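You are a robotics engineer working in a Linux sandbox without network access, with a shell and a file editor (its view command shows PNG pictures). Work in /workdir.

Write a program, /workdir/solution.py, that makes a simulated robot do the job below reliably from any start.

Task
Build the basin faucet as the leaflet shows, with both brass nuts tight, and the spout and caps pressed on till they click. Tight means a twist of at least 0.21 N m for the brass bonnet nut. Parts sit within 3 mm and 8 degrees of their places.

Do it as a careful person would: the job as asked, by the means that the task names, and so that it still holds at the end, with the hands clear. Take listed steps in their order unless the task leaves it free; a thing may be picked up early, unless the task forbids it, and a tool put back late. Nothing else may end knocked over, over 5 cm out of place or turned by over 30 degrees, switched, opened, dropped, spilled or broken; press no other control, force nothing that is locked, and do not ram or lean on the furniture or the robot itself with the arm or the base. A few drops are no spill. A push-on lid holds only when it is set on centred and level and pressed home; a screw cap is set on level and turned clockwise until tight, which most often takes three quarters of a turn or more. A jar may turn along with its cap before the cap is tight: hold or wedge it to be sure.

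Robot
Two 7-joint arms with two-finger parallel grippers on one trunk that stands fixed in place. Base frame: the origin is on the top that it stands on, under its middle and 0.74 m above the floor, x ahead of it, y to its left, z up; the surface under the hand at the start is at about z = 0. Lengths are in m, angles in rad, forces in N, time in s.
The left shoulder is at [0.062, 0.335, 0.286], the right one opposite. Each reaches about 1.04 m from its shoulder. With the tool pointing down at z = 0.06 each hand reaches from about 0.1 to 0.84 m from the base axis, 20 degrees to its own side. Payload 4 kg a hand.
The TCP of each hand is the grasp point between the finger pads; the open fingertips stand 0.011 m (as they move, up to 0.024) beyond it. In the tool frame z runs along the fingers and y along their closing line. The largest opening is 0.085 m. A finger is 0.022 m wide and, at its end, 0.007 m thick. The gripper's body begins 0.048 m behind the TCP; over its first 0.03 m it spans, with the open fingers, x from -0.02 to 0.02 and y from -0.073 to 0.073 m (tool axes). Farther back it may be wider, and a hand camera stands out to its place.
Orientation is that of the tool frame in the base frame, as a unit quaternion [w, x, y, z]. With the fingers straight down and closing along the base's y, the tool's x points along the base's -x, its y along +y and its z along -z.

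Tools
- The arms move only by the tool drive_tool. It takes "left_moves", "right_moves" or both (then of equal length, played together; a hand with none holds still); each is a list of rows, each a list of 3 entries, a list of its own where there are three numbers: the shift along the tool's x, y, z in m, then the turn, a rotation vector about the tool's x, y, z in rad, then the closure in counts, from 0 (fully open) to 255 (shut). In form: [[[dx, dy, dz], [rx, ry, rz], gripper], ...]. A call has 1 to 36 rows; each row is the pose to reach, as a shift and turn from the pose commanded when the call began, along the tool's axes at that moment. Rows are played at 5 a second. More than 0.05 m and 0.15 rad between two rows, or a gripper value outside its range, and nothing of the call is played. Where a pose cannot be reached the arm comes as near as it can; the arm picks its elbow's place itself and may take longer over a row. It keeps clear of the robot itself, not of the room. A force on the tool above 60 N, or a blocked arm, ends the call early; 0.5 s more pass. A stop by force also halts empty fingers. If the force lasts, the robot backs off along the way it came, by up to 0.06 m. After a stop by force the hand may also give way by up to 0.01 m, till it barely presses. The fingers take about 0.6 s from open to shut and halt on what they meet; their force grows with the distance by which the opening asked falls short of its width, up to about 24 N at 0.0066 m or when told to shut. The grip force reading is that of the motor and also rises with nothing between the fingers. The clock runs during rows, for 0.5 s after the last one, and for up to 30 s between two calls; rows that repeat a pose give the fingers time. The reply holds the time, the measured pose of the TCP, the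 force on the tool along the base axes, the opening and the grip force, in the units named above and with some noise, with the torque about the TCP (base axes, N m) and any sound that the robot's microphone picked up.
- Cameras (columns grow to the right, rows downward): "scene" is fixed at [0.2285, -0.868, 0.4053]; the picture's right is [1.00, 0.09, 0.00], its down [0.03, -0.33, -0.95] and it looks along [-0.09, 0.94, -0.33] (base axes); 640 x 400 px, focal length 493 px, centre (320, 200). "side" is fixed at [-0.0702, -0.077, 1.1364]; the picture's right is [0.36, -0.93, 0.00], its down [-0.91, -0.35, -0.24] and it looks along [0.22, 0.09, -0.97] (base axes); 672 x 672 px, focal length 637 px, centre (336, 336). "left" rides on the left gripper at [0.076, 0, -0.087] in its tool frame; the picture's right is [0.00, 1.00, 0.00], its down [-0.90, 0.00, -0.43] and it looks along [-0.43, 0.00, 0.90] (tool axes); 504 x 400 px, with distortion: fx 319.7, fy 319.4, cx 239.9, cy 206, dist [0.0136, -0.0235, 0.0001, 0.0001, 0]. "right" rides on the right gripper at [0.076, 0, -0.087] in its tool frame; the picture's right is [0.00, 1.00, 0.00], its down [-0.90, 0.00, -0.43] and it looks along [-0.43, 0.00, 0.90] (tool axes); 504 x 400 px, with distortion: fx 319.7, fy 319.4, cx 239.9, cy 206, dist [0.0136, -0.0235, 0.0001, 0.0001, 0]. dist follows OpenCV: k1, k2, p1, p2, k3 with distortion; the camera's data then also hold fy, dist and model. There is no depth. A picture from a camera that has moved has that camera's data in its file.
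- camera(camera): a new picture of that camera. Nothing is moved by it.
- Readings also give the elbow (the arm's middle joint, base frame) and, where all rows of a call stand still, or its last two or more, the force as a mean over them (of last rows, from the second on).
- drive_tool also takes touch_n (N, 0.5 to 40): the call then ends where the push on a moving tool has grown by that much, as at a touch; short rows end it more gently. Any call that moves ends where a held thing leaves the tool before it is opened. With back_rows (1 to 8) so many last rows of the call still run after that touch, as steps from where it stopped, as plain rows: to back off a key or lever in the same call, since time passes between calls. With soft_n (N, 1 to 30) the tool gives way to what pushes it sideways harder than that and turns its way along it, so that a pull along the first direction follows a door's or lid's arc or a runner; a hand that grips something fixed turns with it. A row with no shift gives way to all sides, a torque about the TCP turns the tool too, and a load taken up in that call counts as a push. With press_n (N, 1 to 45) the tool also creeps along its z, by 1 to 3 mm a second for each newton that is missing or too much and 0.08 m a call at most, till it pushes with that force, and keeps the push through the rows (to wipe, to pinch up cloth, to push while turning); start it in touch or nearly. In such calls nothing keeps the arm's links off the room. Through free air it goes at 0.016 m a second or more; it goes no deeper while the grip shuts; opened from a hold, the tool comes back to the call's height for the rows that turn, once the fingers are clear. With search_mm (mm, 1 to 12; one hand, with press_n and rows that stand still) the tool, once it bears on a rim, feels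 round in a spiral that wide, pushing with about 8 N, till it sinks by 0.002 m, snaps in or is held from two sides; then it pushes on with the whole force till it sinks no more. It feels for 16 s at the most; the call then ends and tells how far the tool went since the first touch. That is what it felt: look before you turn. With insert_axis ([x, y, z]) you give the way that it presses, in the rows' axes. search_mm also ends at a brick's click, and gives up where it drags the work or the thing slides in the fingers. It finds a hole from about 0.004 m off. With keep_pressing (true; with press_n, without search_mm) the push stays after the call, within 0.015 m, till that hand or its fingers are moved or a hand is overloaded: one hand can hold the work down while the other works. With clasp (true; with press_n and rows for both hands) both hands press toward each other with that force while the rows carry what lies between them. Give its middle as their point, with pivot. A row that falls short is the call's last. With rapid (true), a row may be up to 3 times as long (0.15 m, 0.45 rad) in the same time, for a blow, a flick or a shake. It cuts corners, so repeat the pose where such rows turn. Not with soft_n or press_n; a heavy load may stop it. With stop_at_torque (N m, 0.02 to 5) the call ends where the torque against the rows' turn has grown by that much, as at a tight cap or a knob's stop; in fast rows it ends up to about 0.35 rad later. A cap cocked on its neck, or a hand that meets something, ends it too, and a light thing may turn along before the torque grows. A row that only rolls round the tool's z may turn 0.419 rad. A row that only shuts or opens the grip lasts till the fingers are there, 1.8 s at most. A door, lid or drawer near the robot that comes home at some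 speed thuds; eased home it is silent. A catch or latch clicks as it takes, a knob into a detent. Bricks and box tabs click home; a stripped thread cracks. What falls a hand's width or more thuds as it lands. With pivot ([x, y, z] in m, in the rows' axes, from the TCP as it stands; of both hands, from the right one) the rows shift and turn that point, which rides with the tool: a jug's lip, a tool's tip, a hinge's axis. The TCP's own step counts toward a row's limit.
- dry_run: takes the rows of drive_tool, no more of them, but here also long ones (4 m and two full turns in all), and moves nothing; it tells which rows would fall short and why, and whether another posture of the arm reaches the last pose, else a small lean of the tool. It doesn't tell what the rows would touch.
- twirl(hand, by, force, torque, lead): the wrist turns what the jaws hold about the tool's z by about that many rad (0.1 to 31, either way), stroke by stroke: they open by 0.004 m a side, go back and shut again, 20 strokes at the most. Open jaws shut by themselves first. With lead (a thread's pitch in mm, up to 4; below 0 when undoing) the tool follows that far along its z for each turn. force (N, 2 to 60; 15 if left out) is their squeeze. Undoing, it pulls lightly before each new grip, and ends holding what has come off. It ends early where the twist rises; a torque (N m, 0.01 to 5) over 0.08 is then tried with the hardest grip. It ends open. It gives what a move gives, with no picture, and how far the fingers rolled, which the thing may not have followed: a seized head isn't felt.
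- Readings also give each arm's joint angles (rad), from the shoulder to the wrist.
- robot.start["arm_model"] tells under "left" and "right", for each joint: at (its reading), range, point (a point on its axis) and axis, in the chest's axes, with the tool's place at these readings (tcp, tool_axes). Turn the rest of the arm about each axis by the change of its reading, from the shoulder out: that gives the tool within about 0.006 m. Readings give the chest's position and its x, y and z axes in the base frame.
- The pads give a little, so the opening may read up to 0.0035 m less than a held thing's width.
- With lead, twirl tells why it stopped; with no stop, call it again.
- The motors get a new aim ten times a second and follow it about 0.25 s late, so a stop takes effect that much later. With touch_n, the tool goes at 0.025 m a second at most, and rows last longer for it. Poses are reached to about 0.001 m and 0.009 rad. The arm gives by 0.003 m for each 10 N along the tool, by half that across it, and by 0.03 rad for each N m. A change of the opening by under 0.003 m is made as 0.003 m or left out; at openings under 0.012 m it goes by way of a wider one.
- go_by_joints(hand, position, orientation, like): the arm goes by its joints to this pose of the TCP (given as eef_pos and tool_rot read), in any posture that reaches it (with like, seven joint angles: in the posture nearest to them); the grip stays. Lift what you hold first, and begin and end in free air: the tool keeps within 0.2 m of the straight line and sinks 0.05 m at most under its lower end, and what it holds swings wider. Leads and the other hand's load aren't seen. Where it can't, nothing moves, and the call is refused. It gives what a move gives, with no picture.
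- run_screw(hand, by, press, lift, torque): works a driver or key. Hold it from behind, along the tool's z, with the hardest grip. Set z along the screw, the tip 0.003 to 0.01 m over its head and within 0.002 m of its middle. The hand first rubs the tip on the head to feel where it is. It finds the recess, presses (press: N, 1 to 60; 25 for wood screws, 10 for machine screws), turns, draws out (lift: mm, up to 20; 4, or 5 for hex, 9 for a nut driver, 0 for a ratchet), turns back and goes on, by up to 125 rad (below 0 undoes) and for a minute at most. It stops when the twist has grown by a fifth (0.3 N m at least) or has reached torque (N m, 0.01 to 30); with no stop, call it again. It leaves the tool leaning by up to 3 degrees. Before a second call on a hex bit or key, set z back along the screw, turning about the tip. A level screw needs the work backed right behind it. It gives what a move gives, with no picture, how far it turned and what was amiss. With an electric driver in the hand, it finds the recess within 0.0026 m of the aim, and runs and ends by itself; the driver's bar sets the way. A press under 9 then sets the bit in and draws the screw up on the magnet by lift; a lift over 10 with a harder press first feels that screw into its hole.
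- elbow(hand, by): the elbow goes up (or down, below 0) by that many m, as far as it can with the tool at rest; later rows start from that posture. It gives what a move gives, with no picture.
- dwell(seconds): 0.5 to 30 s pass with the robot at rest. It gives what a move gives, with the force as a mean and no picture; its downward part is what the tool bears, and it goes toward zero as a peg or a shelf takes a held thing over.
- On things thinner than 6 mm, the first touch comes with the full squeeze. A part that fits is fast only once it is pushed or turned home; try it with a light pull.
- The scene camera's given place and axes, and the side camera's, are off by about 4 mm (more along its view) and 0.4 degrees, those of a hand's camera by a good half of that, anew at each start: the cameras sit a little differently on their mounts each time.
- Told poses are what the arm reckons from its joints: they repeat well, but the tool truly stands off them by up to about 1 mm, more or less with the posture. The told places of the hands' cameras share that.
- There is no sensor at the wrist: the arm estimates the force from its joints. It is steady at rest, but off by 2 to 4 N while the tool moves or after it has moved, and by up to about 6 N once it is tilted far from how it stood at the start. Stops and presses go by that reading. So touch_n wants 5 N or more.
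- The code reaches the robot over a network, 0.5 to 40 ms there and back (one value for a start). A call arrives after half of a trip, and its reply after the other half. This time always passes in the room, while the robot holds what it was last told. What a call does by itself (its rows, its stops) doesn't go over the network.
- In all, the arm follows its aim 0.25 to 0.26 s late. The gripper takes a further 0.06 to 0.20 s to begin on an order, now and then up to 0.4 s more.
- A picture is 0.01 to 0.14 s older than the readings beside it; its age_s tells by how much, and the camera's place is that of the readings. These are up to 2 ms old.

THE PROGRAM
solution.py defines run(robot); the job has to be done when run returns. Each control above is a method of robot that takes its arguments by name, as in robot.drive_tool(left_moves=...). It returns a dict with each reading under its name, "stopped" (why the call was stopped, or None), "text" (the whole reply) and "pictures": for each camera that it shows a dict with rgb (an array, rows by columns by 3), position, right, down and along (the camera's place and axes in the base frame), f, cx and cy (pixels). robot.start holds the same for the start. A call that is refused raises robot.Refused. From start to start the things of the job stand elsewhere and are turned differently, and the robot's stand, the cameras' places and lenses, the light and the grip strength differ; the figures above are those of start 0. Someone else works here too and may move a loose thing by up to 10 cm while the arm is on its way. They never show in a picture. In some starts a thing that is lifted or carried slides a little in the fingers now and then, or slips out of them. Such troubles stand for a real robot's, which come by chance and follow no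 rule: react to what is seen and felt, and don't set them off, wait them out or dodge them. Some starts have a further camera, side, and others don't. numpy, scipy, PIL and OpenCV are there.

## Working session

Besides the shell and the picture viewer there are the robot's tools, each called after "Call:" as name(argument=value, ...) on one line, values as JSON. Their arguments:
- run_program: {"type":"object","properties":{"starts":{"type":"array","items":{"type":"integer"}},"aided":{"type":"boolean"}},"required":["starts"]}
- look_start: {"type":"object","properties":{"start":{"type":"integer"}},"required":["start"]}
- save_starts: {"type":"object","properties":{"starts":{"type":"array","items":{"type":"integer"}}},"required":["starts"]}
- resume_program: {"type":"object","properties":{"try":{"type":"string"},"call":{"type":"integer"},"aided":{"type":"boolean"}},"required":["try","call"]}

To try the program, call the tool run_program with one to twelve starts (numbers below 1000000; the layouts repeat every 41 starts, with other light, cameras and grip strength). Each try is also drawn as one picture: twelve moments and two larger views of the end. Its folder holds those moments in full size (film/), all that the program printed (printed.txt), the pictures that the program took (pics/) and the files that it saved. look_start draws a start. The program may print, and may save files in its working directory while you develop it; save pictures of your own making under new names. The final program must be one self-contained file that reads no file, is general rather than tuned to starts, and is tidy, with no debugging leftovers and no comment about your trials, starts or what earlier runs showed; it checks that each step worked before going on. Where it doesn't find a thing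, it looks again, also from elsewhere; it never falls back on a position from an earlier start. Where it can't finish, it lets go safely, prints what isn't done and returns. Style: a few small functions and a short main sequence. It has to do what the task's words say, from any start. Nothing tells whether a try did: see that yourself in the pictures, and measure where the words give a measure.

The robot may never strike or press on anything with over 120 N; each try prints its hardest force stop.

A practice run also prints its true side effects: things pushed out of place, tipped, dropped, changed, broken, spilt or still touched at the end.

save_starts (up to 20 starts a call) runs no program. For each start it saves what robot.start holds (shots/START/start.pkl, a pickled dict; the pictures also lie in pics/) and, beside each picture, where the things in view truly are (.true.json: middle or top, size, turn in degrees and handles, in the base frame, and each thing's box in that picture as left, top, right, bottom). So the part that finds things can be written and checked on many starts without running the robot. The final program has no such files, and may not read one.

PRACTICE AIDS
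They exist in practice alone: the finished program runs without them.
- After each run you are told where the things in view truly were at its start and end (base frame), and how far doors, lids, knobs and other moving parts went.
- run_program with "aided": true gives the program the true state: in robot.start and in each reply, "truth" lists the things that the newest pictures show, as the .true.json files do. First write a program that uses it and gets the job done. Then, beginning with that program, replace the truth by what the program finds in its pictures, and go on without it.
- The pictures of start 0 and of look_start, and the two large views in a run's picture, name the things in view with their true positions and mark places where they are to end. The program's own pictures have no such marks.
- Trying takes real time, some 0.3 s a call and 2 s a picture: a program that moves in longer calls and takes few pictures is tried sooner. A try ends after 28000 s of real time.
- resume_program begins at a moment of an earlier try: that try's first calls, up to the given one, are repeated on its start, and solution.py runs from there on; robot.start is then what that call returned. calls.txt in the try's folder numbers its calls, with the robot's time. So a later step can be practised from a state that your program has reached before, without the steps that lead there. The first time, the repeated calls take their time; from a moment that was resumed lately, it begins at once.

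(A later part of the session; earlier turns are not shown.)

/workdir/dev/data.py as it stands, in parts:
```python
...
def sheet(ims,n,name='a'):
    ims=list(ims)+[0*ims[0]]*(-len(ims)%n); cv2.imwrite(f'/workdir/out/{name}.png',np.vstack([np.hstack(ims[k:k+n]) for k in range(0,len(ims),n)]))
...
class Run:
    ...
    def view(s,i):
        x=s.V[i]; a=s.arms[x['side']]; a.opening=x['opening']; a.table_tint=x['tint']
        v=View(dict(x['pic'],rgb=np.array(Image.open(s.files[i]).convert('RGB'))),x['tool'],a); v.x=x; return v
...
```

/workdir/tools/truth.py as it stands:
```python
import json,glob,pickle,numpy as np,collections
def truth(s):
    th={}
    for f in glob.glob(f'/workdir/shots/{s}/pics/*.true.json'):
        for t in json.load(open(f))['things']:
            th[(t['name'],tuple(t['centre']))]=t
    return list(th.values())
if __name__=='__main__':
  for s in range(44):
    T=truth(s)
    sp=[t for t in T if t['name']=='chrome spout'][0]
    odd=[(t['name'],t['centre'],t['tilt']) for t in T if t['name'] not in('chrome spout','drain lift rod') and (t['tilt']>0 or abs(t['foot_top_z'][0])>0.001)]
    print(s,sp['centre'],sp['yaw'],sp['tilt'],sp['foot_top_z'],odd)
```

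View /workdir/out/a.png

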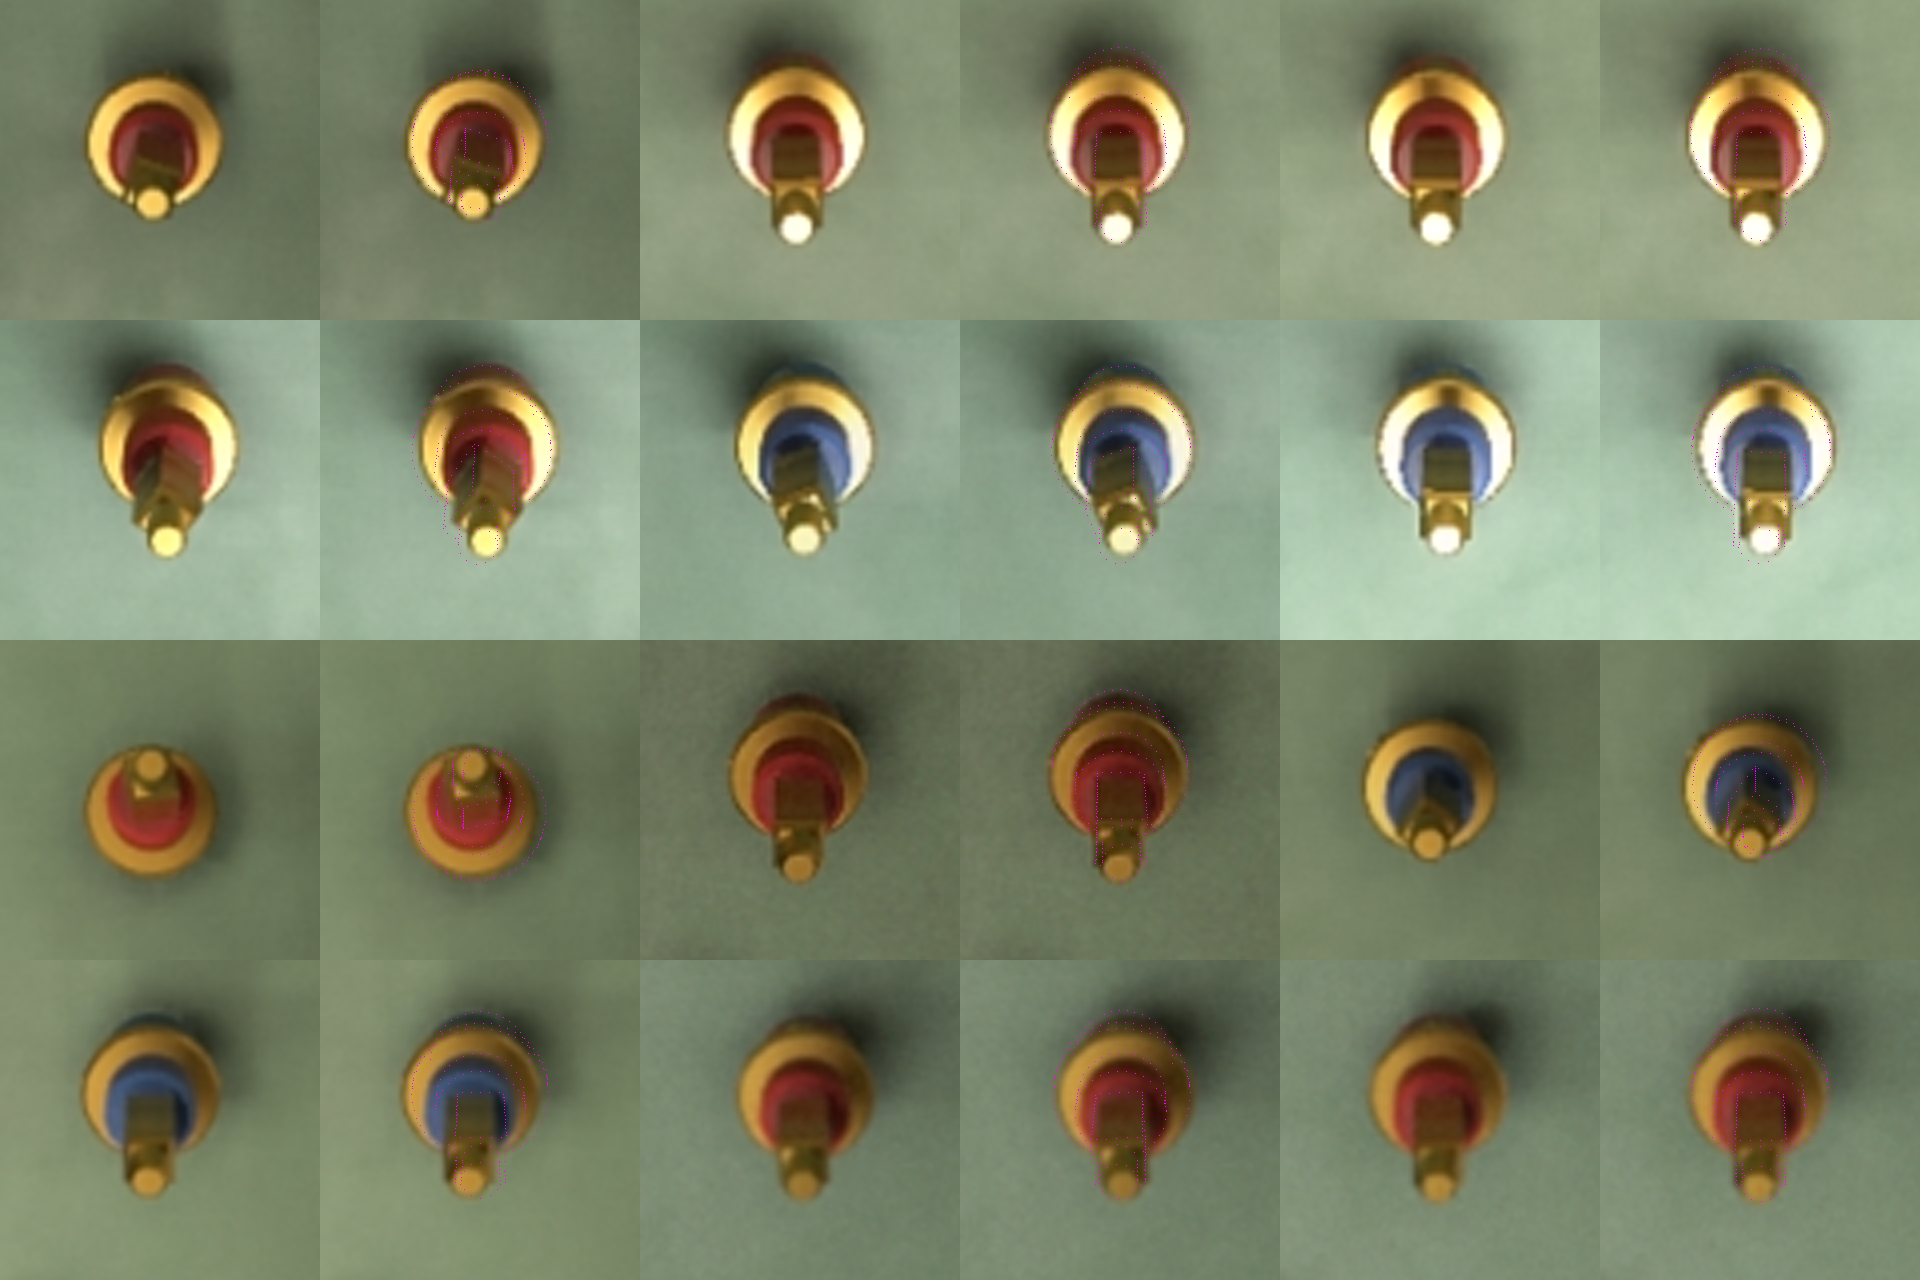

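```bash
cd /workdir/runs && f(){ sed 's/stopped in row \([0-9]*\) (\w* hand)/r\1/; s/the force on the tool changed.*/touch/; s/ cpu.*//' | cut -c1-170; }; awk '/=== 4 /{p=1} /=== 5 /{exit} p' 017_start44/log.txt | f | tail -22; awk '/=== 6 /{p=1} p' 017_start44/log.txt | f | grep -v "^   *[a-z]" | head -48;  echo; awk '/=== 15 /{p=1} p' 017_start72/log.txt | f | head -26
```

```text
 421  539.7    body_in= v77 [0.7 0.1 0.2] -0.04
 422  540.5    . drive l 1 [ 0.2 -0.4 -0.4]  -> [590.8  47.8 133.7] F [-0.5 -0.6  0.5] o 32.8 
 424  541.5    feel_load= v78 [ 1.6 -0.  27.5] [0.4 0. ] true-est [-1.3 -0.9 -0.8] yaw 2.0/-45 tilt 1/0
 424  541.5    body_in= v78 [0.7 0.1 0.4] -0.05
 425  542.4    . drive l 1 [-0.3 -0.1 -0.6]  -> [591.4  48.8 133.2] F [0.4 0.3 0. ] o 32.8 
 427  543.4    feel_load= v79 [ 1.6 -0.  27.5] [0.4 0. ] true-est [-0.7 -1.8 -0.3] yaw 1.0/-45 tilt 1/0
 427  543.4    body_in= v79 [0.7 0.1 0.5] -0.02
 428  544.3    . drive l 1 [ 0.5  0.2 -0.4]  -> [590.8  47.4 134.6] F [-0.1  0.6  0.6] o 32.8 
 430  545.3    feel_load= v80 [ 1.6 -0.  27.5] [0.4 0.1] true-est [-1.6 -1.1 -0.8] yaw 2.0/-45 tilt 0/0
 430  545.3    body_in= v80 [0.8 0.1 0.4] -0.02
 431  546.2    . drive l 1 [-0.4 -0.2  0.6]  -> [591.2  48.1 133.5] F [ 0.4 -0.6  0.4] o 32.8 
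 432  550.5   . drive l 19 [-0.6 -0.4 55.7] {'touch_n': 6} -> [590.8  46.7  78.1] F [ 0.7 -1.7  1.1] o 32.8 
 432  550.5  tighten 
 433  612.6   . twirl l   {'by': 30, 'force': 20, 'torque': 0.3, 'lead': 1.5} -> [590.8  45.   74.8] F [0.  0.3 0.7] o 49.9  14.661 6 [-6.  6. -4.]
 434  651.5   . twirl l   {'by': 30, 'force': 20, 'torque': 0.3, 'lead': 1.5} -> [590.7  45.1  73.8] F [0.1 1.7 0.8] o 49.1  STOP: the twist at the wrist rose to the torq
 435  663.1   . twirl l   {'by': 1, 'force': 20, 'torque': 0.4, 'lead': 1.5} -> [590.6  45.3  73.6] F [-0.1  0.5  1.1] o 48.4  STOP: the twist at the wrist rose to the to
 435  663.1  let_go 
 436  664.0   . drive l 1 [0. 0. 0.]  -> [590.6  45.3  73.6] F [-0.1  0.5  1.1] o 60.3 
 437  665.0   . drive l 2 [0. 0. 0.]  -> [590.6  45.3  73.6] F [-0.1  0.5  1.1] o 60.3 
 438  666.3   . drive l 4 [ -0.   0. -30.]  -> [590.7  44.7 103.9] F [-0.2  1.4  0.1] o 60.3 
 439  667.4   . drive l 3 [ -0.   0. -60.]  -> [591.   44.4 164.2] F [0.7 1.4 1.6] o 60.3 
 441  668.4  check= v81 true-est [-0.2 -1.   0. ] yaw -34.0/-45 tilt 0/0
 478  816.8 fit =========== 6 cover (0, -80)
 478  816.8  take 
 478  816.8   choose_way= left slant 32 goal [420. -80.  -0.] THEN left slant 0 goal [590.2  46.   30. ]
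 479  820.4   . go_by l    -> [820.  85. 115.] F [ 1.7 -0.3  0.3] o 60.3 miss 0.9 dq 0.02
 480  821.1   . drive l 1 [-0.7  0.4 -0.5]  -> [818.6  84.5 114.9] F [ 1.9 -0.1  0.3] o 60.3 
 481  822.0   . drive l 1 [0. 0. 0.]  -> [818.6  84.5 114.9] F [ 1.9 -0.1  0.3] o 56.4 
 482  823.0   . drive l 2 [0. 0. 0.]  -> [818.6  84.5 114.9] F [ 1.8 -0.1  0.3] o 56.4 
 484  824.0    sighted cover [874.8  70.6   0. ] 0.70
 484  824.0   review= v89 [874.8  70.6   0. ] true-est [-0.8 -1.6  0. ] yaw 127.0/0 tilt 0/0
 484  824.0   grasp 
 485  825.0    . drive l 2 [ 0.6 -1.1 55.1]  -> [848.2  78.   68.5] F [ 1.2 -0.1  0.3] o 56.4 
 486  826.9    . drive l 7 [-0.7  0.3 34.7] {'touch_n': 8} -> [864.5  72.9  38.1] F [0.7 0.3 0.2] o 56.4 
 487  828.5    . drive l 1 [0. 0. 0.]  -> [864.9  73.2  39.1] F [ 1.5  1.1 -0.5] o 41.1 
 488  829.5    . drive l 2 [0. 0. 0.]  -> [864.9  73.2  39.1] F [ 1.5  1.1 -0.5] o 41.1 
 490  830.5    feel_load= v90 [-12.1   0.4  38.9] [30.2 -0.5] true-est [-1.2 -1.9 -0. ] yaw 127.0/1 tilt 0/1
 491  832.1   . drive l 5 [ 21.2  -0.  -33.9]  -> [864.3  73.2  79.3] F [ 1.8  0.1 -0.3] o 41.1 
 491  832.1  set_down 
 492  835.1   . go_by l    -> [779.8  32.1  70.9] F [ 1.3 -0.7  0.4] o 0.0 miss 373.2 dq 1.55 STOP: stopped (left hand): the held thing left the tool; the commanded pose 
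 493  838.2   . drive l 13 [-192.6  293.6 -114.7]  -> [425.2 -70.1  63.4] F [-1.9  0.1  2.8] o 0.0 
 495  839.2    TROUBLE in feel_load the fingers don't hold the cover
 495  839.2   TROUBLE in set_down the fingers don't hold the cover
 495  839.2  TROUBLE in fit the fingers don't hold the cover
 495  839.2 make_safe 
 495  839.2  let_go 
 496  840.2   . drive l 1 [0. 0. 0.]  -> [425.2 -70.2  63.3] F [-1.9  0.   2.2] o 12.0 
 497  841.1   . drive l 2 [0. 0. 0.]  -> [425.2 -70.1  63.3] F [-1.9  0.   2.2] o 12.0 
 498  842.4   . drive l 4 [ -0.  -0. -30.]  -> [432.2 -56.3  88.7] F [ 0.9 -0.8  0.5] o 12.0 
 499  843.5   . drive l 3 [  0.   0. -60.]  -> [448.6 -29.3 140.5] F [-0.6  0.7  0.2] o 12.0 
 499  843.5 fit =========== 6 cover (0, -80)
 499  843.5  take 
 499  843.5   choose_way= right slant 8 goal [590.2  46.   30. ]
 500  848.8   . go_by l    -> [497. 263. 924.] F [2.1 1.  0.4] o 12.0 miss 0.8 dq 0.02
 501  849.5   . drive l 1 [0.2 0.7 0.3]  -> [497.9 261.5 923.6] F [ 2.1 -0.2  0.3] o 12.0 
 502  853.1   . go_by r    -> [ 760.4 -241.6  126.6] F [-0.7 -0.7 -0.7] o 20.0 miss 0.2 dq 0.01
 503  853.8   . drive r 1 [ 0.  -0.1 -0.1]  -> [ 760.7 -241.4  126.3] F [-0.6 -0.7 -0.4] o 20.0 
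 504  855.1   . drive r 1 [0. 0. 0.]  -> [ 760.6 -241.4  127.1] F [-0.2 -0.7 -0.7] o 55.9 
 505  856.0   . drive r 2 [0. 0. 0.]  -> [ 760.6 -241.4  127. ] F [-0.1 -0.7 -0.6] o 55.9 
 507  857.0    sighted cover [ 773.8 -241.8    0. ] 0.61
 507  857.0   review= v92 [ 773.8 -241.8    0. ] true-est [ 1.2 -0.2  0. ] yaw 150.0/0 tilt 0/0
 507  857.0   grasp 
 508  858.1    . drive r 2 [-1.9  0.4 55. ]  -> [ 765.6 -241.5   71.9] F [-0.4 -1.2  0.5] o 55.9 
 509  860.0    . drive r 7 [ 1.1  0.2 34.7] {'touch_n': 8} -> [ 771.9 -242.1   37.7] F [-0.3 -1.8 -1.4] o 55.9 
 510  861.6    . drive r 1 [0. 0. 0.]  -> [ 771.9 -242.3   37.6] F [-0.4 -2.2 -1.3] o 42.1 
 511  862.5    . drive r 2 [0. 0. 0.]  -> [ 771.9 -242.3   37.6] F [-0.4 -2.1 -1.4] o 42.1 
 513  863.6    feel_load= v93 [-2.9  0.2 37.8] [ 8.2 -0.5] true-est [ 1.8 -0.   0.2] yaw 150.0/1 tilt 0/0
 514  865.0   . drive r 4 [  5.7  -0.3 -39.6]  -> [ 771.8 -241.6   78. ] F [-0.3 -0.9 -2.5] o 42.1 
 514  865.0  set_on 
 515  869.1   . go_by r    -> [590.2  43.7 173.9] F [ 0.  -2.1 -0.5] o 42.1 miss 0.3 dq 0.01

 775 1162.1 fit =========== 15 rod (-38.5, 0)
 775 1162.1  take 
 775 1162.1   choose_way= left slant 0 goal [345.9  59.   30.1]
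 776 1165.2   . go_by l    -> [418.4 284.9 216.1] F [-0.4 -1.2  0.2] o 32.8 miss 0.7 dq 0.03
 777 1165.9   . drive l 1 [-0.6 -0.1 -0.3]  -> [418.5 283.5 216.4] F [-0.1 -0.3 -0.1] o 32.8 
 778 1166.8   . drive l 1 [0. 0. 0.]  -> [418.5 283.5 216.3] F [-0.1 -0.2 -0.2] o 27.5 
 779 1167.8   . drive l 2 [0. 0. 0.]  -> [418.5 283.5 216.3] F [-0.1 -0.1 -0.1] o 27.5 
 781 1168.8    sighted rod [414.8 282.5   5. ] 0.14
 781 1168.8    sighted rod [300.2 327.4   0. ] 0.45
 781 1168.8    sighted rod [352.7 257.4   0. ] 0.36
 781 1168.8    sighted rod [319.7 239.8   0. ] 0.25
 781 1168.8    sighted rod [482.9 303.3   0. ] 0.25
 781 1168.8    sighted rod [306.3 314.6  12.8] 0.15
 781 1168.8    sighted rod [260.6 230.4  14.4] 0.15
 781 1168.8    sighted rod [507.5 317.5  13.9] 0.12
 781 1168.8    sighted rod [358.2 222.5  10.9] 0.10
 781 1168.8   review= v147 [300.2 327.4   0. ] true-est [113.8 -43.4   5.5] yaw -91.0/0 tilt 2/0
 781 1168.8   choose_way= left slant 0 goal [345.9  59.   30.1]
 782 1171.8   . go_by l    -> [300.1 327.9 212. ] F [ 0.5 -0.6 -0.3] o 27.5 miss 0.8 dq 0.07
 783 1172.5   . drive l 1 [-0.5  0.1  0.6]  -> [300.2 326.7 210.3] F [0.2 0.3 0.1] o 27.5 
 785 1173.5    sighted rod [293.5 333.5   0. ] 0.08
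 785 1173.5    sighted rod [258.5 344.2   0. ] 0.44
 785 1173.5    sighted rod [417.5 281.6   0. ] 0.30
 785 1173.5    sighted rod [447.  320.1   0. ] 0.19
 785 1173.5    sighted rod [310.  274.2   0. ] 0.39
 785 1173.5    sighted rod [412.6 215.6  11.3] 0.07
```

```bash
cd /workdir/runs && f(){ sed 's/stopped in row \([0-9]*\) (\w* hand)/r\1/; s/the force on the tool changed.*/touch/; s/ cpu.*//' | cut -c1-170; }; awk '/=== 7 /{p=1} p' 017_start44/log.txt | f | grep -v "\. drive\|\. go_by" | grep "cover\|feel\|review\|TROUB" | head -24; cd ../dev; python - <<'E'
from data import *
R=Run('017_start44')
for i,x in enumerate(R.V):
    for t in x['truth'] or []:
        if 'cover' in t['name'] and i>88 and t['centre'][0]>.78 and i<118: print(i,x['stack'][-1],t)
ims=[]
for i in (89,90,113,114):
    v=R.view(i); ims.append(v.rgb[:,:,::-1])
sheet(ims,2)
E
```

```text
 535  888.5 fit =========== 7 cover (0, 80)
      cover [816.4  37.2   0. ] 0.67 true-est [-0.4 -1.2  0. ] yaw 97.0/0 tilt 0/0
 619  996.5    sighted cover [816.3  38.2   0. ] 0.73
 619  996.5   review= v113 [816.3  38.2   0. ] true-est [-0.3 -2.2  0. ] yaw 97.0/0 tilt 0/0
 625 1003.0    feel_load= v114 [-8.2  0.4 39. ] [22.9 -0.9] true-est [-0.3 -2.3  0. ] yaw 97.0/1 tilt 0/1
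 631 1014.2     TROUBLE in feel_load the fingers don't hold the cover
 631 1014.2    TROUBLE in line_up the fingers don't hold the cover
 631 1014.2   TROUBLE in set_on the fingers don't hold the cover
 631 1014.2  TROUBLE in fit the fingers don't hold the cover
 635 1018.8 fit =========== 7 cover (0, 80)
      cover [889.8 134.7   0. ] 0.37 true-est [-3.8 -4.7  1. ] yaw 153.0/0 tilt 95/0
 717 1128.0    sighted cover [885.7 133.4   0. ] 0.35
 717 1128.0   review= v130 [885.7 133.4   0. ] true-est [ 0.3 -3.4  1. ] yaw 153.0/0 tilt 95/0
 723 1134.8    feel_load= v131 [-12.4  -0.1  38.3] [30.5  0.2] true-est [-13.8   3.3  -0.1] yaw 163.0/-0 tilt 96/0
 729 1146.9    TROUBLE in feel_load the fingers don't hold the cover
 729 1146.9   TROUBLE in set_down the fingers don't hold the cover
 729 1146.9  TROUBLE in fit the fingers don't hold the cover
 733 1151.2 fit =========== 7 cover (0, 80)
      cover [851.7 154.4   0. ] 0.42 true-est [-1.7 -5.4  1. ] yaw 162.0/0 tilt 95/0
 815 1257.7    sighted cover [850.2 152.7   0. ] 0.38
 815 1257.7   review= v147 [850.2 152.7   0. ] true-est [-0.2 -3.7  1. ] yaw 162.0/0 tilt 95/0
 821 1264.2    feel_load= v148 [-9.3  0.1 39.2] [23.3 -0.4] true-est [3.5 0.4 1.8] yaw 132.0/0 tilt 102/0
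 826 1273.4     TROUBLE in feel_load the fingers don't hold the cover
 826 1273.4    TROUBLE in line_up the fingers don't hold the cover
89 take {'name': 'chrome valve cover', 'centre': [0.874, 0.069, 0.021], 'size': [0.046, 0.046, 0.042], 'yaw': 127.0, 'tilt': 0, 'foot_top_z': [0.0, 0.042]}
90 grasp {'name': 'chrome valve cover', 'centre': [0.874, 0.07, 0.021], 'size': [0.046, 0.046, 0.042], 'yaw': 127.0, 'tilt': 0, 'foot_top_z': [0.0, 0.042]}
91 set_down {'name': 'chrome valve cover', 'centre': [0.816, 0.036, 0.021], 'size': [0.046, 0.046, 0.042], 'yaw': 97.0, 'tilt': 0, 'foot_top_z': [0.0, 0.042]}
92 take {'name': 'chrome valve cover', 'centre': [0.816, 0.036, 0.021], 'size': [0.046, 0.046, 0.042], 'yaw': 97.0, 'tilt': 0, 'foot_top_z': [0.0, 0.042]}
93 grasp {'name': 'chrome valve cover', 'centre': [0.816, 0.036, 0.021], 'size': [0.046, 0.046, 0.042], 'yaw': 97.0, 'tilt': 0, 'foot_top_z': [0.0, 0.042]}
94 line_up {'name': 'chrome valve cover', 'centre': [0.816, 0.036, 0.021], 'size': [0.046, 0.046, 0.042], 'yaw': 97.0, 'tilt': 0, 'foot_top_z': [0.0, 0.042]}
95 line_up {'name': 'chrome valve cover', 'centre': [0.816, 0.036, 0.021], 'size': [0.046, 0.046, 0.042], 'yaw': 97.0, 'tilt': 0, 'foot_top_z': [0.0, 0.042]}
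96 line_up {'name': 'chrome valve cover', 'centre': [0.816, 0.036, 0.021], 'size': [0.046, 0.046, 0.042], 'yaw': 97.0, 'tilt': 0, 'foot_top_z': [0.0, 0.042]}
97 line_up {'name': 'chrome valve cover', 'centre': [0.816, 0.036, 0.021], 'size': [0.046, 0.046, 0.042], 'yaw': 97.0, 'tilt': 0, 'foot_top_z': [0.0, 0.042]}
98 check {'name': 'chrome valve cover', 'centre': [0.816, 0.036, 0.021], 'size': [0.046, 0.046, 0.042], 'yaw': 97.0, 'tilt': 0, 'foot_top_z': [0.0, 0.042]}
99 survey {'name': 'chrome valve cover', 'centre': [0.816, 0.036, 0.021], 'size': [0.046, 0.046, 0.042], 'yaw': 97.0, 'tilt': 0, 'foot_top_z': [0.0, 0.042]}
100 survey {'name': 'chrome valve cover', 'centre': [0.816, 0.036, 0.021], 'size': [0.046, 0.046, 0.042], 'yaw': 97.0, 'tilt': 0, 'foot_top_z': [0.0, 0.042]}
101 survey {'name': 'chrome valve cover', 'centre': [0.816, 0.036, 0.021], 'size': [0.046, 0.046, 0.042], 'yaw': 97.0, 'tilt': 0, 'foot_top_z': [0.0, 0.042]}
102 survey {'name': 'chrome valve cover', 'centre': [0.816, 0.036, 0.021], 'size': [0.046, 0.046, 0.042], 'yaw': 97.0, 'tilt': 0, 'foot_top_z': [0.0, 0.042]}
103 survey {'name': 'chrome valve cover', 'centre': [0.816, 0.036, 0.021], 'size': [0.046, 0.046, 0.042], 'yaw': 97.0, 'tilt': 0, 'foot_top_z': [0.0, 0.042]}
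104 survey {'name': 'chrome valve cover', 'centre': [0.816, 0.036, 0.021], 'size': [0.046, 0.046, 0.042], 'yaw': 97.0, 'tilt': 0, 'foot_top_z': [0.0, 0.042]}
105 survey {'name': 'chrome valve cover', 'centre': [0.816, 0.036, 0.021], 'size': [0.046, 0.046, 0.042], 'yaw': 97.0, 'tilt': 0, 'foot_top_z': [0.0, 0.042]}
106 survey {'name': 'chrome valve cover', 'centre': [0.816, 0.036, 0.021], 'size': [0.046, 0.046, 0.042], 'yaw': 97.0, 'tilt': 0, 'foot_top_z': [0.0, 0.042]}
107 survey {'name': 'chrome valve cover', 'centre': [0.816, 0.036, 0.021], 'size': [0.046, 0.046, 0.042], 'yaw': 97.0, 'tilt': 0, 'foot_top_z': [0.0, 0.042]}
108 survey {'name': 'chrome valve cover', 'centre': [0.816, 0.036, 0.021], 'size': [0.046, 0.046, 0.042], 'yaw': 97.0, 'tilt': 0, 'foot_top_z': [0.0, 0.042]}
109 survey {'name': 'chrome valve cover', 'centre': [0.816, 0.036, 0.021], 'size': [0.046, 0.046, 0.042], 'yaw': 97.0, 'tilt': 0, 'foot_top_z': [0.0, 0.042]}
110 survey {'name': 'chrome valve cover', 'centre': [0.816, 0.036, 0.021], 'size': [0.046, 0.046, 0.042], 'yaw': 97.0, 'tilt': 0, 'foot_top_z': [0.0, 0.042]}
111 survey {'name': 'chrome valve cover', 'centre': [0.816, 0.036, 0.021], 'size': [0.046, 0.046, 0.042], 'yaw': 97.0, 'tilt': 0, 'foot_top_z': [0.0, 0.042]}
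112 survey {'name': 'chrome valve cover', 'centre': [0.816, 0.036, 0.021], 'size': [0.046, 0.046, 0.042], 'yaw': 97.0, 'tilt': 0, 'foot_top_z': [0.0, 0.042]}
113 take {'name': 'chrome valve cover', 'centre': [0.816, 0.036, 0.021], 'size': [0.046, 0.046, 0.042], 'yaw': 97.0, 'tilt': 0, 'foot_top_z': [0.0, 0.042]}
114 grasp {'name': 'chrome valve cover', 'centre': [0.816, 0.037, 0.021], 'size': [0.046, 0.046, 0.042], 'yaw': 97.0, 'tilt': 0, 'foot_top_z': [0.0, 0.042]}
115 line_up {'name': 'chrome valve cover', 'centre': [0.886, 0.13, 0.022], 'size': [0.046, 0.046, 0.042], 'yaw': 153.0, 'tilt': 95, 'foot_top_z': [-0.012, 0.056]}
116 survey {'name': 'chrome valve cover', 'centre': [0.886, 0.13, 0.022], 'size': [0.046, 0.046, 0.042], 'yaw': 153.0, 'tilt': 95, 'foot_top_z': [-0.012, 0.056]}
117 survey {'name': 'chrome valve cover', 'centre': [0.886, 0.13, 0.022], 'size': [0.046, 0.046, 0.042], 'yaw': 153.0, 'tilt': 95, 'foot_top_z': [-0.012, 0.056]}
```

View /workdir/out/a.png

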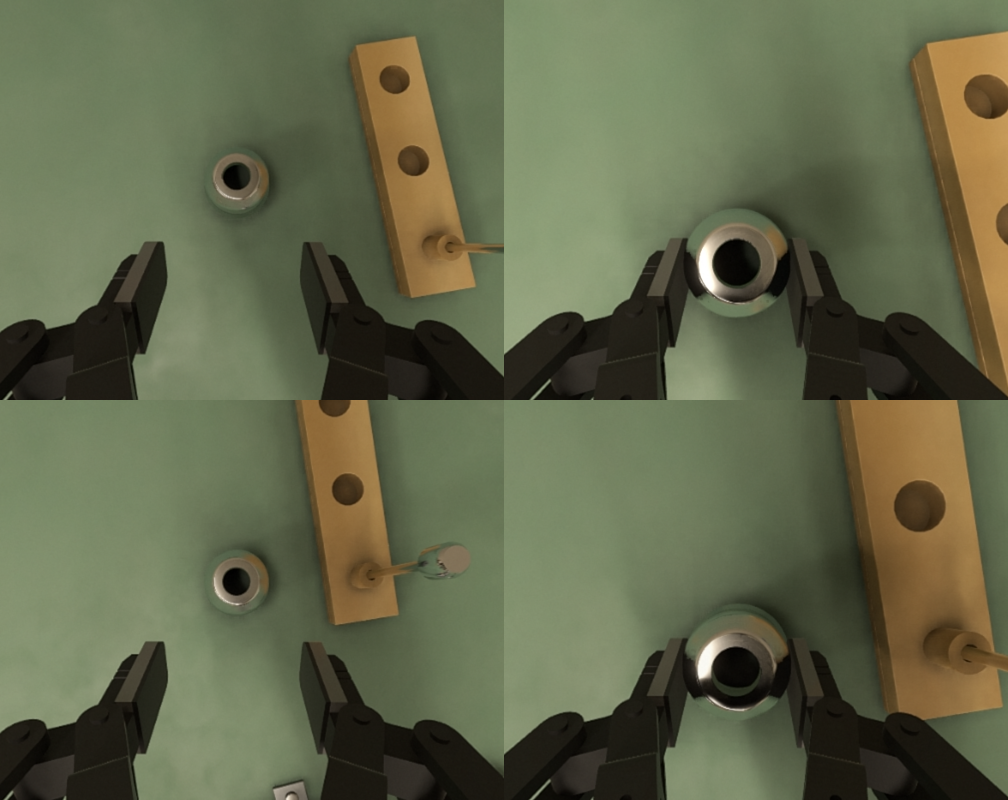

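```bash
cd /workdir/runs && cat 017_start*/log.txt | grep -o "STOP:.*" | sed 's/row [0-9]*/row N/; s/left\|right/X/; s/[0-9.]\+ [0-9]* \[.*//' | cut -c1-330 | sort | uniq -c | sort -rn | head -14; grep -h "heard" 017_start*/log.txt | sed 's/.*heard/heard/' | sort | uniq -c; f(){ sed 's/stopped in row \([0-9]*\) (\w* hand)/r\1/; s/the force on the tool changed.*/touch/; s/ cpu.*//' | cut -c1-150; }; awk '/=== 10 /{p=1} /=== 11 /{exit} p' 017_start72/log.txt | f | grep -v "\[0. 0. 0.\]  ->"
```

```text
     78 STOP: stopped in row N (X hand): the force on the tool changed by as much as was asked; the commanded pose now lies on the row's line, as far along as the tool got
     37 STOP: stopped in row N (X hand): it sank and bears again, or is held from two sides; the commanded pose is now the measured one
      7 STOP: the twist at the wrist rose to the torque asked for 
      4 STOP: stopped in row N (X hand): the held thing left the tool; the commanded pose is now the measured one
      2 STOP: stopped in row N (X hand): it sank and bears again, or is held from two sides; the commanded pose is now the measured one heard: snap
      1 STOP: stopped in row N (X hand): the torque grew by the amount asked; the commanded pose is now the measured one None None [38. -3. 13.]
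      1 STOP: stopped in row N (X hand): the torque grew by the amount asked; the commanded pose is now the measured one None None [29.  8.  3.]
      1 STOP: stopped in row N (X hand): the torque grew by the amount asked; the commanded pose is now the measured one None None [-4.  0. -4.]
      1 STOP: stopped in row N (X hand): the torque grew by the amount asked; the commanded pose is now the measured one None None [-22.  10.   2.]
      1 STOP: stopped in row N (X hand): the torque grew by the amount asked; the commanded pose is now the measured one None None [ 27. -12.  -4.]
      1 STOP: stopped in row N (X hand): the torque grew by the amount asked; the commanded pose is now the measured one None None [ 20. -12.  -1.]
      1 STOP: stopped in row N (X hand): the torque grew by the amount asked; the commanded pose is now the measured one None None [ 18. -16.  11.]
      1 STOP: stopped in row N (X hand): the torque grew by the amount asked; the commanded pose is now the measured one None None [ 17. -10.  10.]
      1 STOP: stopped in row N (X hand): the torque grew by the amount asked; the commanded pose is now the measured one None None [ 16. -11. -17.]
      3 heard: snap
      1 heard: thud
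 559  896.9 fit =========== 10 spout (0, 0)
 559  896.9  take 
 559  896.9   choose_way= right slant 99 goal [460.   0. 330.] THEN left slant 0 goal [307.4  59.   48.1]
 560  902.1   . go_by r    -> [ 477.1 -327.2  125.2] F [-1.2  0.8 -0.7] o 56.0 miss 0.3 dq 0.04
 561  902.9   . drive r 1 [-0.2  0.2  0.1]  -> [ 477.2 -326.9  125.4] F [-1.1  0.6 -0.7] o 56.0 
 566  922.6   . go_by r    -> [ 466.7 -292.4  153.8] F [-0.6  1.3 -0.1] o 42.9 miss 0.4 dq 0.07
 567  923.3   . drive r 1 [-0.2  0.3 -0.2]  -> [ 466.9 -292.2  153.9] F [-0.6 -0.2 -0.1] o 42.9 
 570  940.2   . go_by r    -> [ 487.2 -360.2  143.6] F [-0.1  1.1 -0.1] o 42.9 miss 0.5 dq 0.04
 571  940.9   . drive r 1 [-0.1  0.3 -0.4]  -> [ 487.5 -360.2  144.8] F [ 0.   0.6 -1. ] o 42.9 
 573  941.9    sighted spout [ 439.9 -323.2   23.4] 0.40
 573  941.9   review= v107 v108 v109 [ 439.9 -323.2   23.4] true-est [ 1.   2.8 -0.1] yaw -1.0/107 tilt 98/97
 574  944.5   . go_by r    -> [ 472.6 -322.4  128.1] F [ 0.3 -0.4  0.2] o 42.9 miss 0.5 dq 0.04
 575  945.2   . drive r 1 [-0.5 -0.1  0.1]  -> [ 473.7 -322.1  127.9] F [-0.9  0.6 -0.6] o 42.9 
 575  945.2   grasp 
 576  946.1    . drive r 2 [ 0.9  0.  54.9]  -> [ 472.9 -317.1   72.7] F [-0.5 -0.9  0.1] o 42.9 
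 577  948.0    . drive r 7 [-0.2 -0.6 34.4] {'touch_n': 8} -> [ 472.9 -314.2   38.3] F [-0.3 -0.1  0.2] o 42.9 
 581  951.4    feel_load= v110 [34.5  0.2 14.3] [-56.6   0.3] true-est [1.7 2.2 0. ] yaw 0.0/107 tilt 98/98
 582  953.1   . drive r 5 [ -1.1   3.3 -39.8]  -> [ 472.8 -314.9   78.4] F [-0.3  0.4 -3.5] o 29.9 
 582  953.1  hand_over 
 583  953.9   . drive r 1 [ -0.7   2.4 -29.9]  -> [ 472.6 -314.8  109.3] F [ 0.4 -0.8 -2.7] o 29.9 
 584  958.5   . go_by r    -> [460.7  11.2 365.9] F [-0.7  0.7 -4.9] o 29.9 miss 0.5 dq 0.02
 585  959.3   . drive r 1 [0.1 0.3 0.4]  -> [459.3  11.9 365.1] F [ 0.   0.5 -4.5] o 29.9 
 587  960.3   feel_load= v111 [34.6  0.  13.7] [-56.5   0.5] true-est [-1.9  2.   1.8] yaw -93.0/180 tilt 50/50
 588  963.6   . go_by l    -> [459.  127.6 437.8] F [1.4 2.  1.2] o 20.0 miss 0.6 dq 0.01
 589  964.3   . drive l 1 [-0.2  0.2 -0.5]  -> [458.4 128.3 438.5] F [ 1.1  1.1 -0.2] o 20.0 
 593  967.4   grasp 
 594  968.5    . drive l 2 [ 0.5 -0.1 55.8]  -> [458.5  85.1 403.1] F [0.1 1.8 0.7] o 43.2 
 595  970.6    . drive l 8 [ 0.7 -0.6 35.1] {'touch_n': 8} -> [459.4  58.8 378.8] F [0.7 3.5 2.3] o 43.2 
 599  974.2    feel_load= v113 [-0.1 -0.1 77.9] [-0.1  0.4] true-est [-3.1  4.8 -1.3] yaw -93.0/180 tilt 50/50
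 599  974.2   let_go 
 602  977.5    . drive r 4 [  0.   0. -30.]  -> [459.9 -11.1 384.6] F [-0.8  1.5 -3. ] o 41.5 
 603  978.6    . drive r 3 [  0.  -0. -60.]  -> [460.2 -57.5 424.2] F [ 0.3  1.9 -2.1] o 41.5 
 604  983.6   . go_by r    -> [ 497.4 -262.8  924. ] F [ 3.3  0.7 -3.6] o 41.5 miss 0.4 dq 0.02
 605  984.3   . drive r 1 [-0.2 -0.2 -0.3]  -> [ 497.1 -262.8  924.1] F [ 2.6 -0.2 -1.6] o 41.5 
 605  984.3  set_on 
 606  988.6   . go_by l    -> [307.4  59.3 152.5] F [ 1.6  0.9 -0.8] o 29.9 miss 0.5 dq 0.02
 607  989.4   . drive l 1 [ 0.2 -0.1 -0.5]  -> [307.6  59.3 152.7] F [ 1.6  1.  -0.8] o 29.9 
 607  989.4   line_up 
 609  990.4    feel_load= v114 [ 0.1 -0.2 77.4] [-0.1  0.3] true-est [-3.7  2.9  2. ] yaw -91.0/180 tilt 0/0
 609  990.4    body_in= v114 [-0.4 -0.2 -0.1] 0.02
 610  991.3    . drive l 1 [-0.5  0.2  0.4]  -> [307.7  59.3 152. ] F [ 1.4  0.7 -0.7] o 29.9 
 612  992.3    feel_load= v115 [ 0.3 -0.3 77.1] [-0.1  0.3] true-est [-3.9  2.5  0.6] yaw -91.0/-180 tilt 0/0
 612  992.3    body_in= v115 [-0.3 -0.3  0.1] -0.00
 613  993.3    . drive l 1 [-0.   0.5  0.1]  -> [306.9  59.3 152.6] F [ 0.8  1.2 -0.8] o 29.9 
 615  994.3    feel_load= v116 [ 0.5 -0.3 76.9] [-0.1  0.2] true-est [-4.1  2.3  1.3] yaw -91.0/-180 tilt 0/0
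 615  994.3    body_in= v116 [-0.4 -0.2 -0.1] -0.01
 616  995.5    . drive l 1 [-0.3  0.5  0.7]  -> [307.2  58.4 151.1] F [ 0.3  1.  -1.1] o 29.9 
 618  996.5    feel_load= v117 [ 0.7 -0.3 76.7] [-0.2  0.3] true-est [-3.9  2.8  0.8] yaw -91.0/180 tilt 0/0
 618  996.5    body_in= v117 [-0.3 -0.3  0.1] 0.02
 619  997.5    . drive l 1 [-0.7 -0.2 -0.7]  -> [306.4  58.4 152.7] F [ 0.4  1.1 -1.2] o 29.9 
 620 1000.0   . drive l 10 [-0.1 -0.2 27.8] {'touch_n': 6} -> [305.7  59.1 124.5] F [-0.8  1.1 -1.1] o 29.9 
 620 1000.0  click_home 
 621 1001.7   . drive l 6 [0. 0. 0.] {'press_n': 10} -> [305.7  58.9 123.9] F [-3.   3.8 10.3] o 29.9 
 622 1003.4   . drive l 6 [0. 0. 0.] {'press_n': 15} -> [305.8  58.7 123.7] F [-3.6  4.3 14.5] o 29.9 
 623 1005.2   . drive l 6 [0. 0. 0.] {'press_n': 20} -> [305.9  59.2 121.6] F [-5.1  6.8 18.9] o 29.9  heard: snap
 623 1005.2  let_go 
 626 1009.4   . drive l 3 [  0.  -0. -30.]  -> [306.4  58.7 143.4] F [-0.2  1.  -1.3] o 42.3 
 627 1010.5   . drive l 3 [  0.   0. -60.]  -> [306.1  59.1 203.5] F [-0.2  1.4 -2.2] o 42.3 
 629 1011.5  check= v118 true-est [-4.4  2.   2.9] yaw -91.0/-180 tilt 0/0
```

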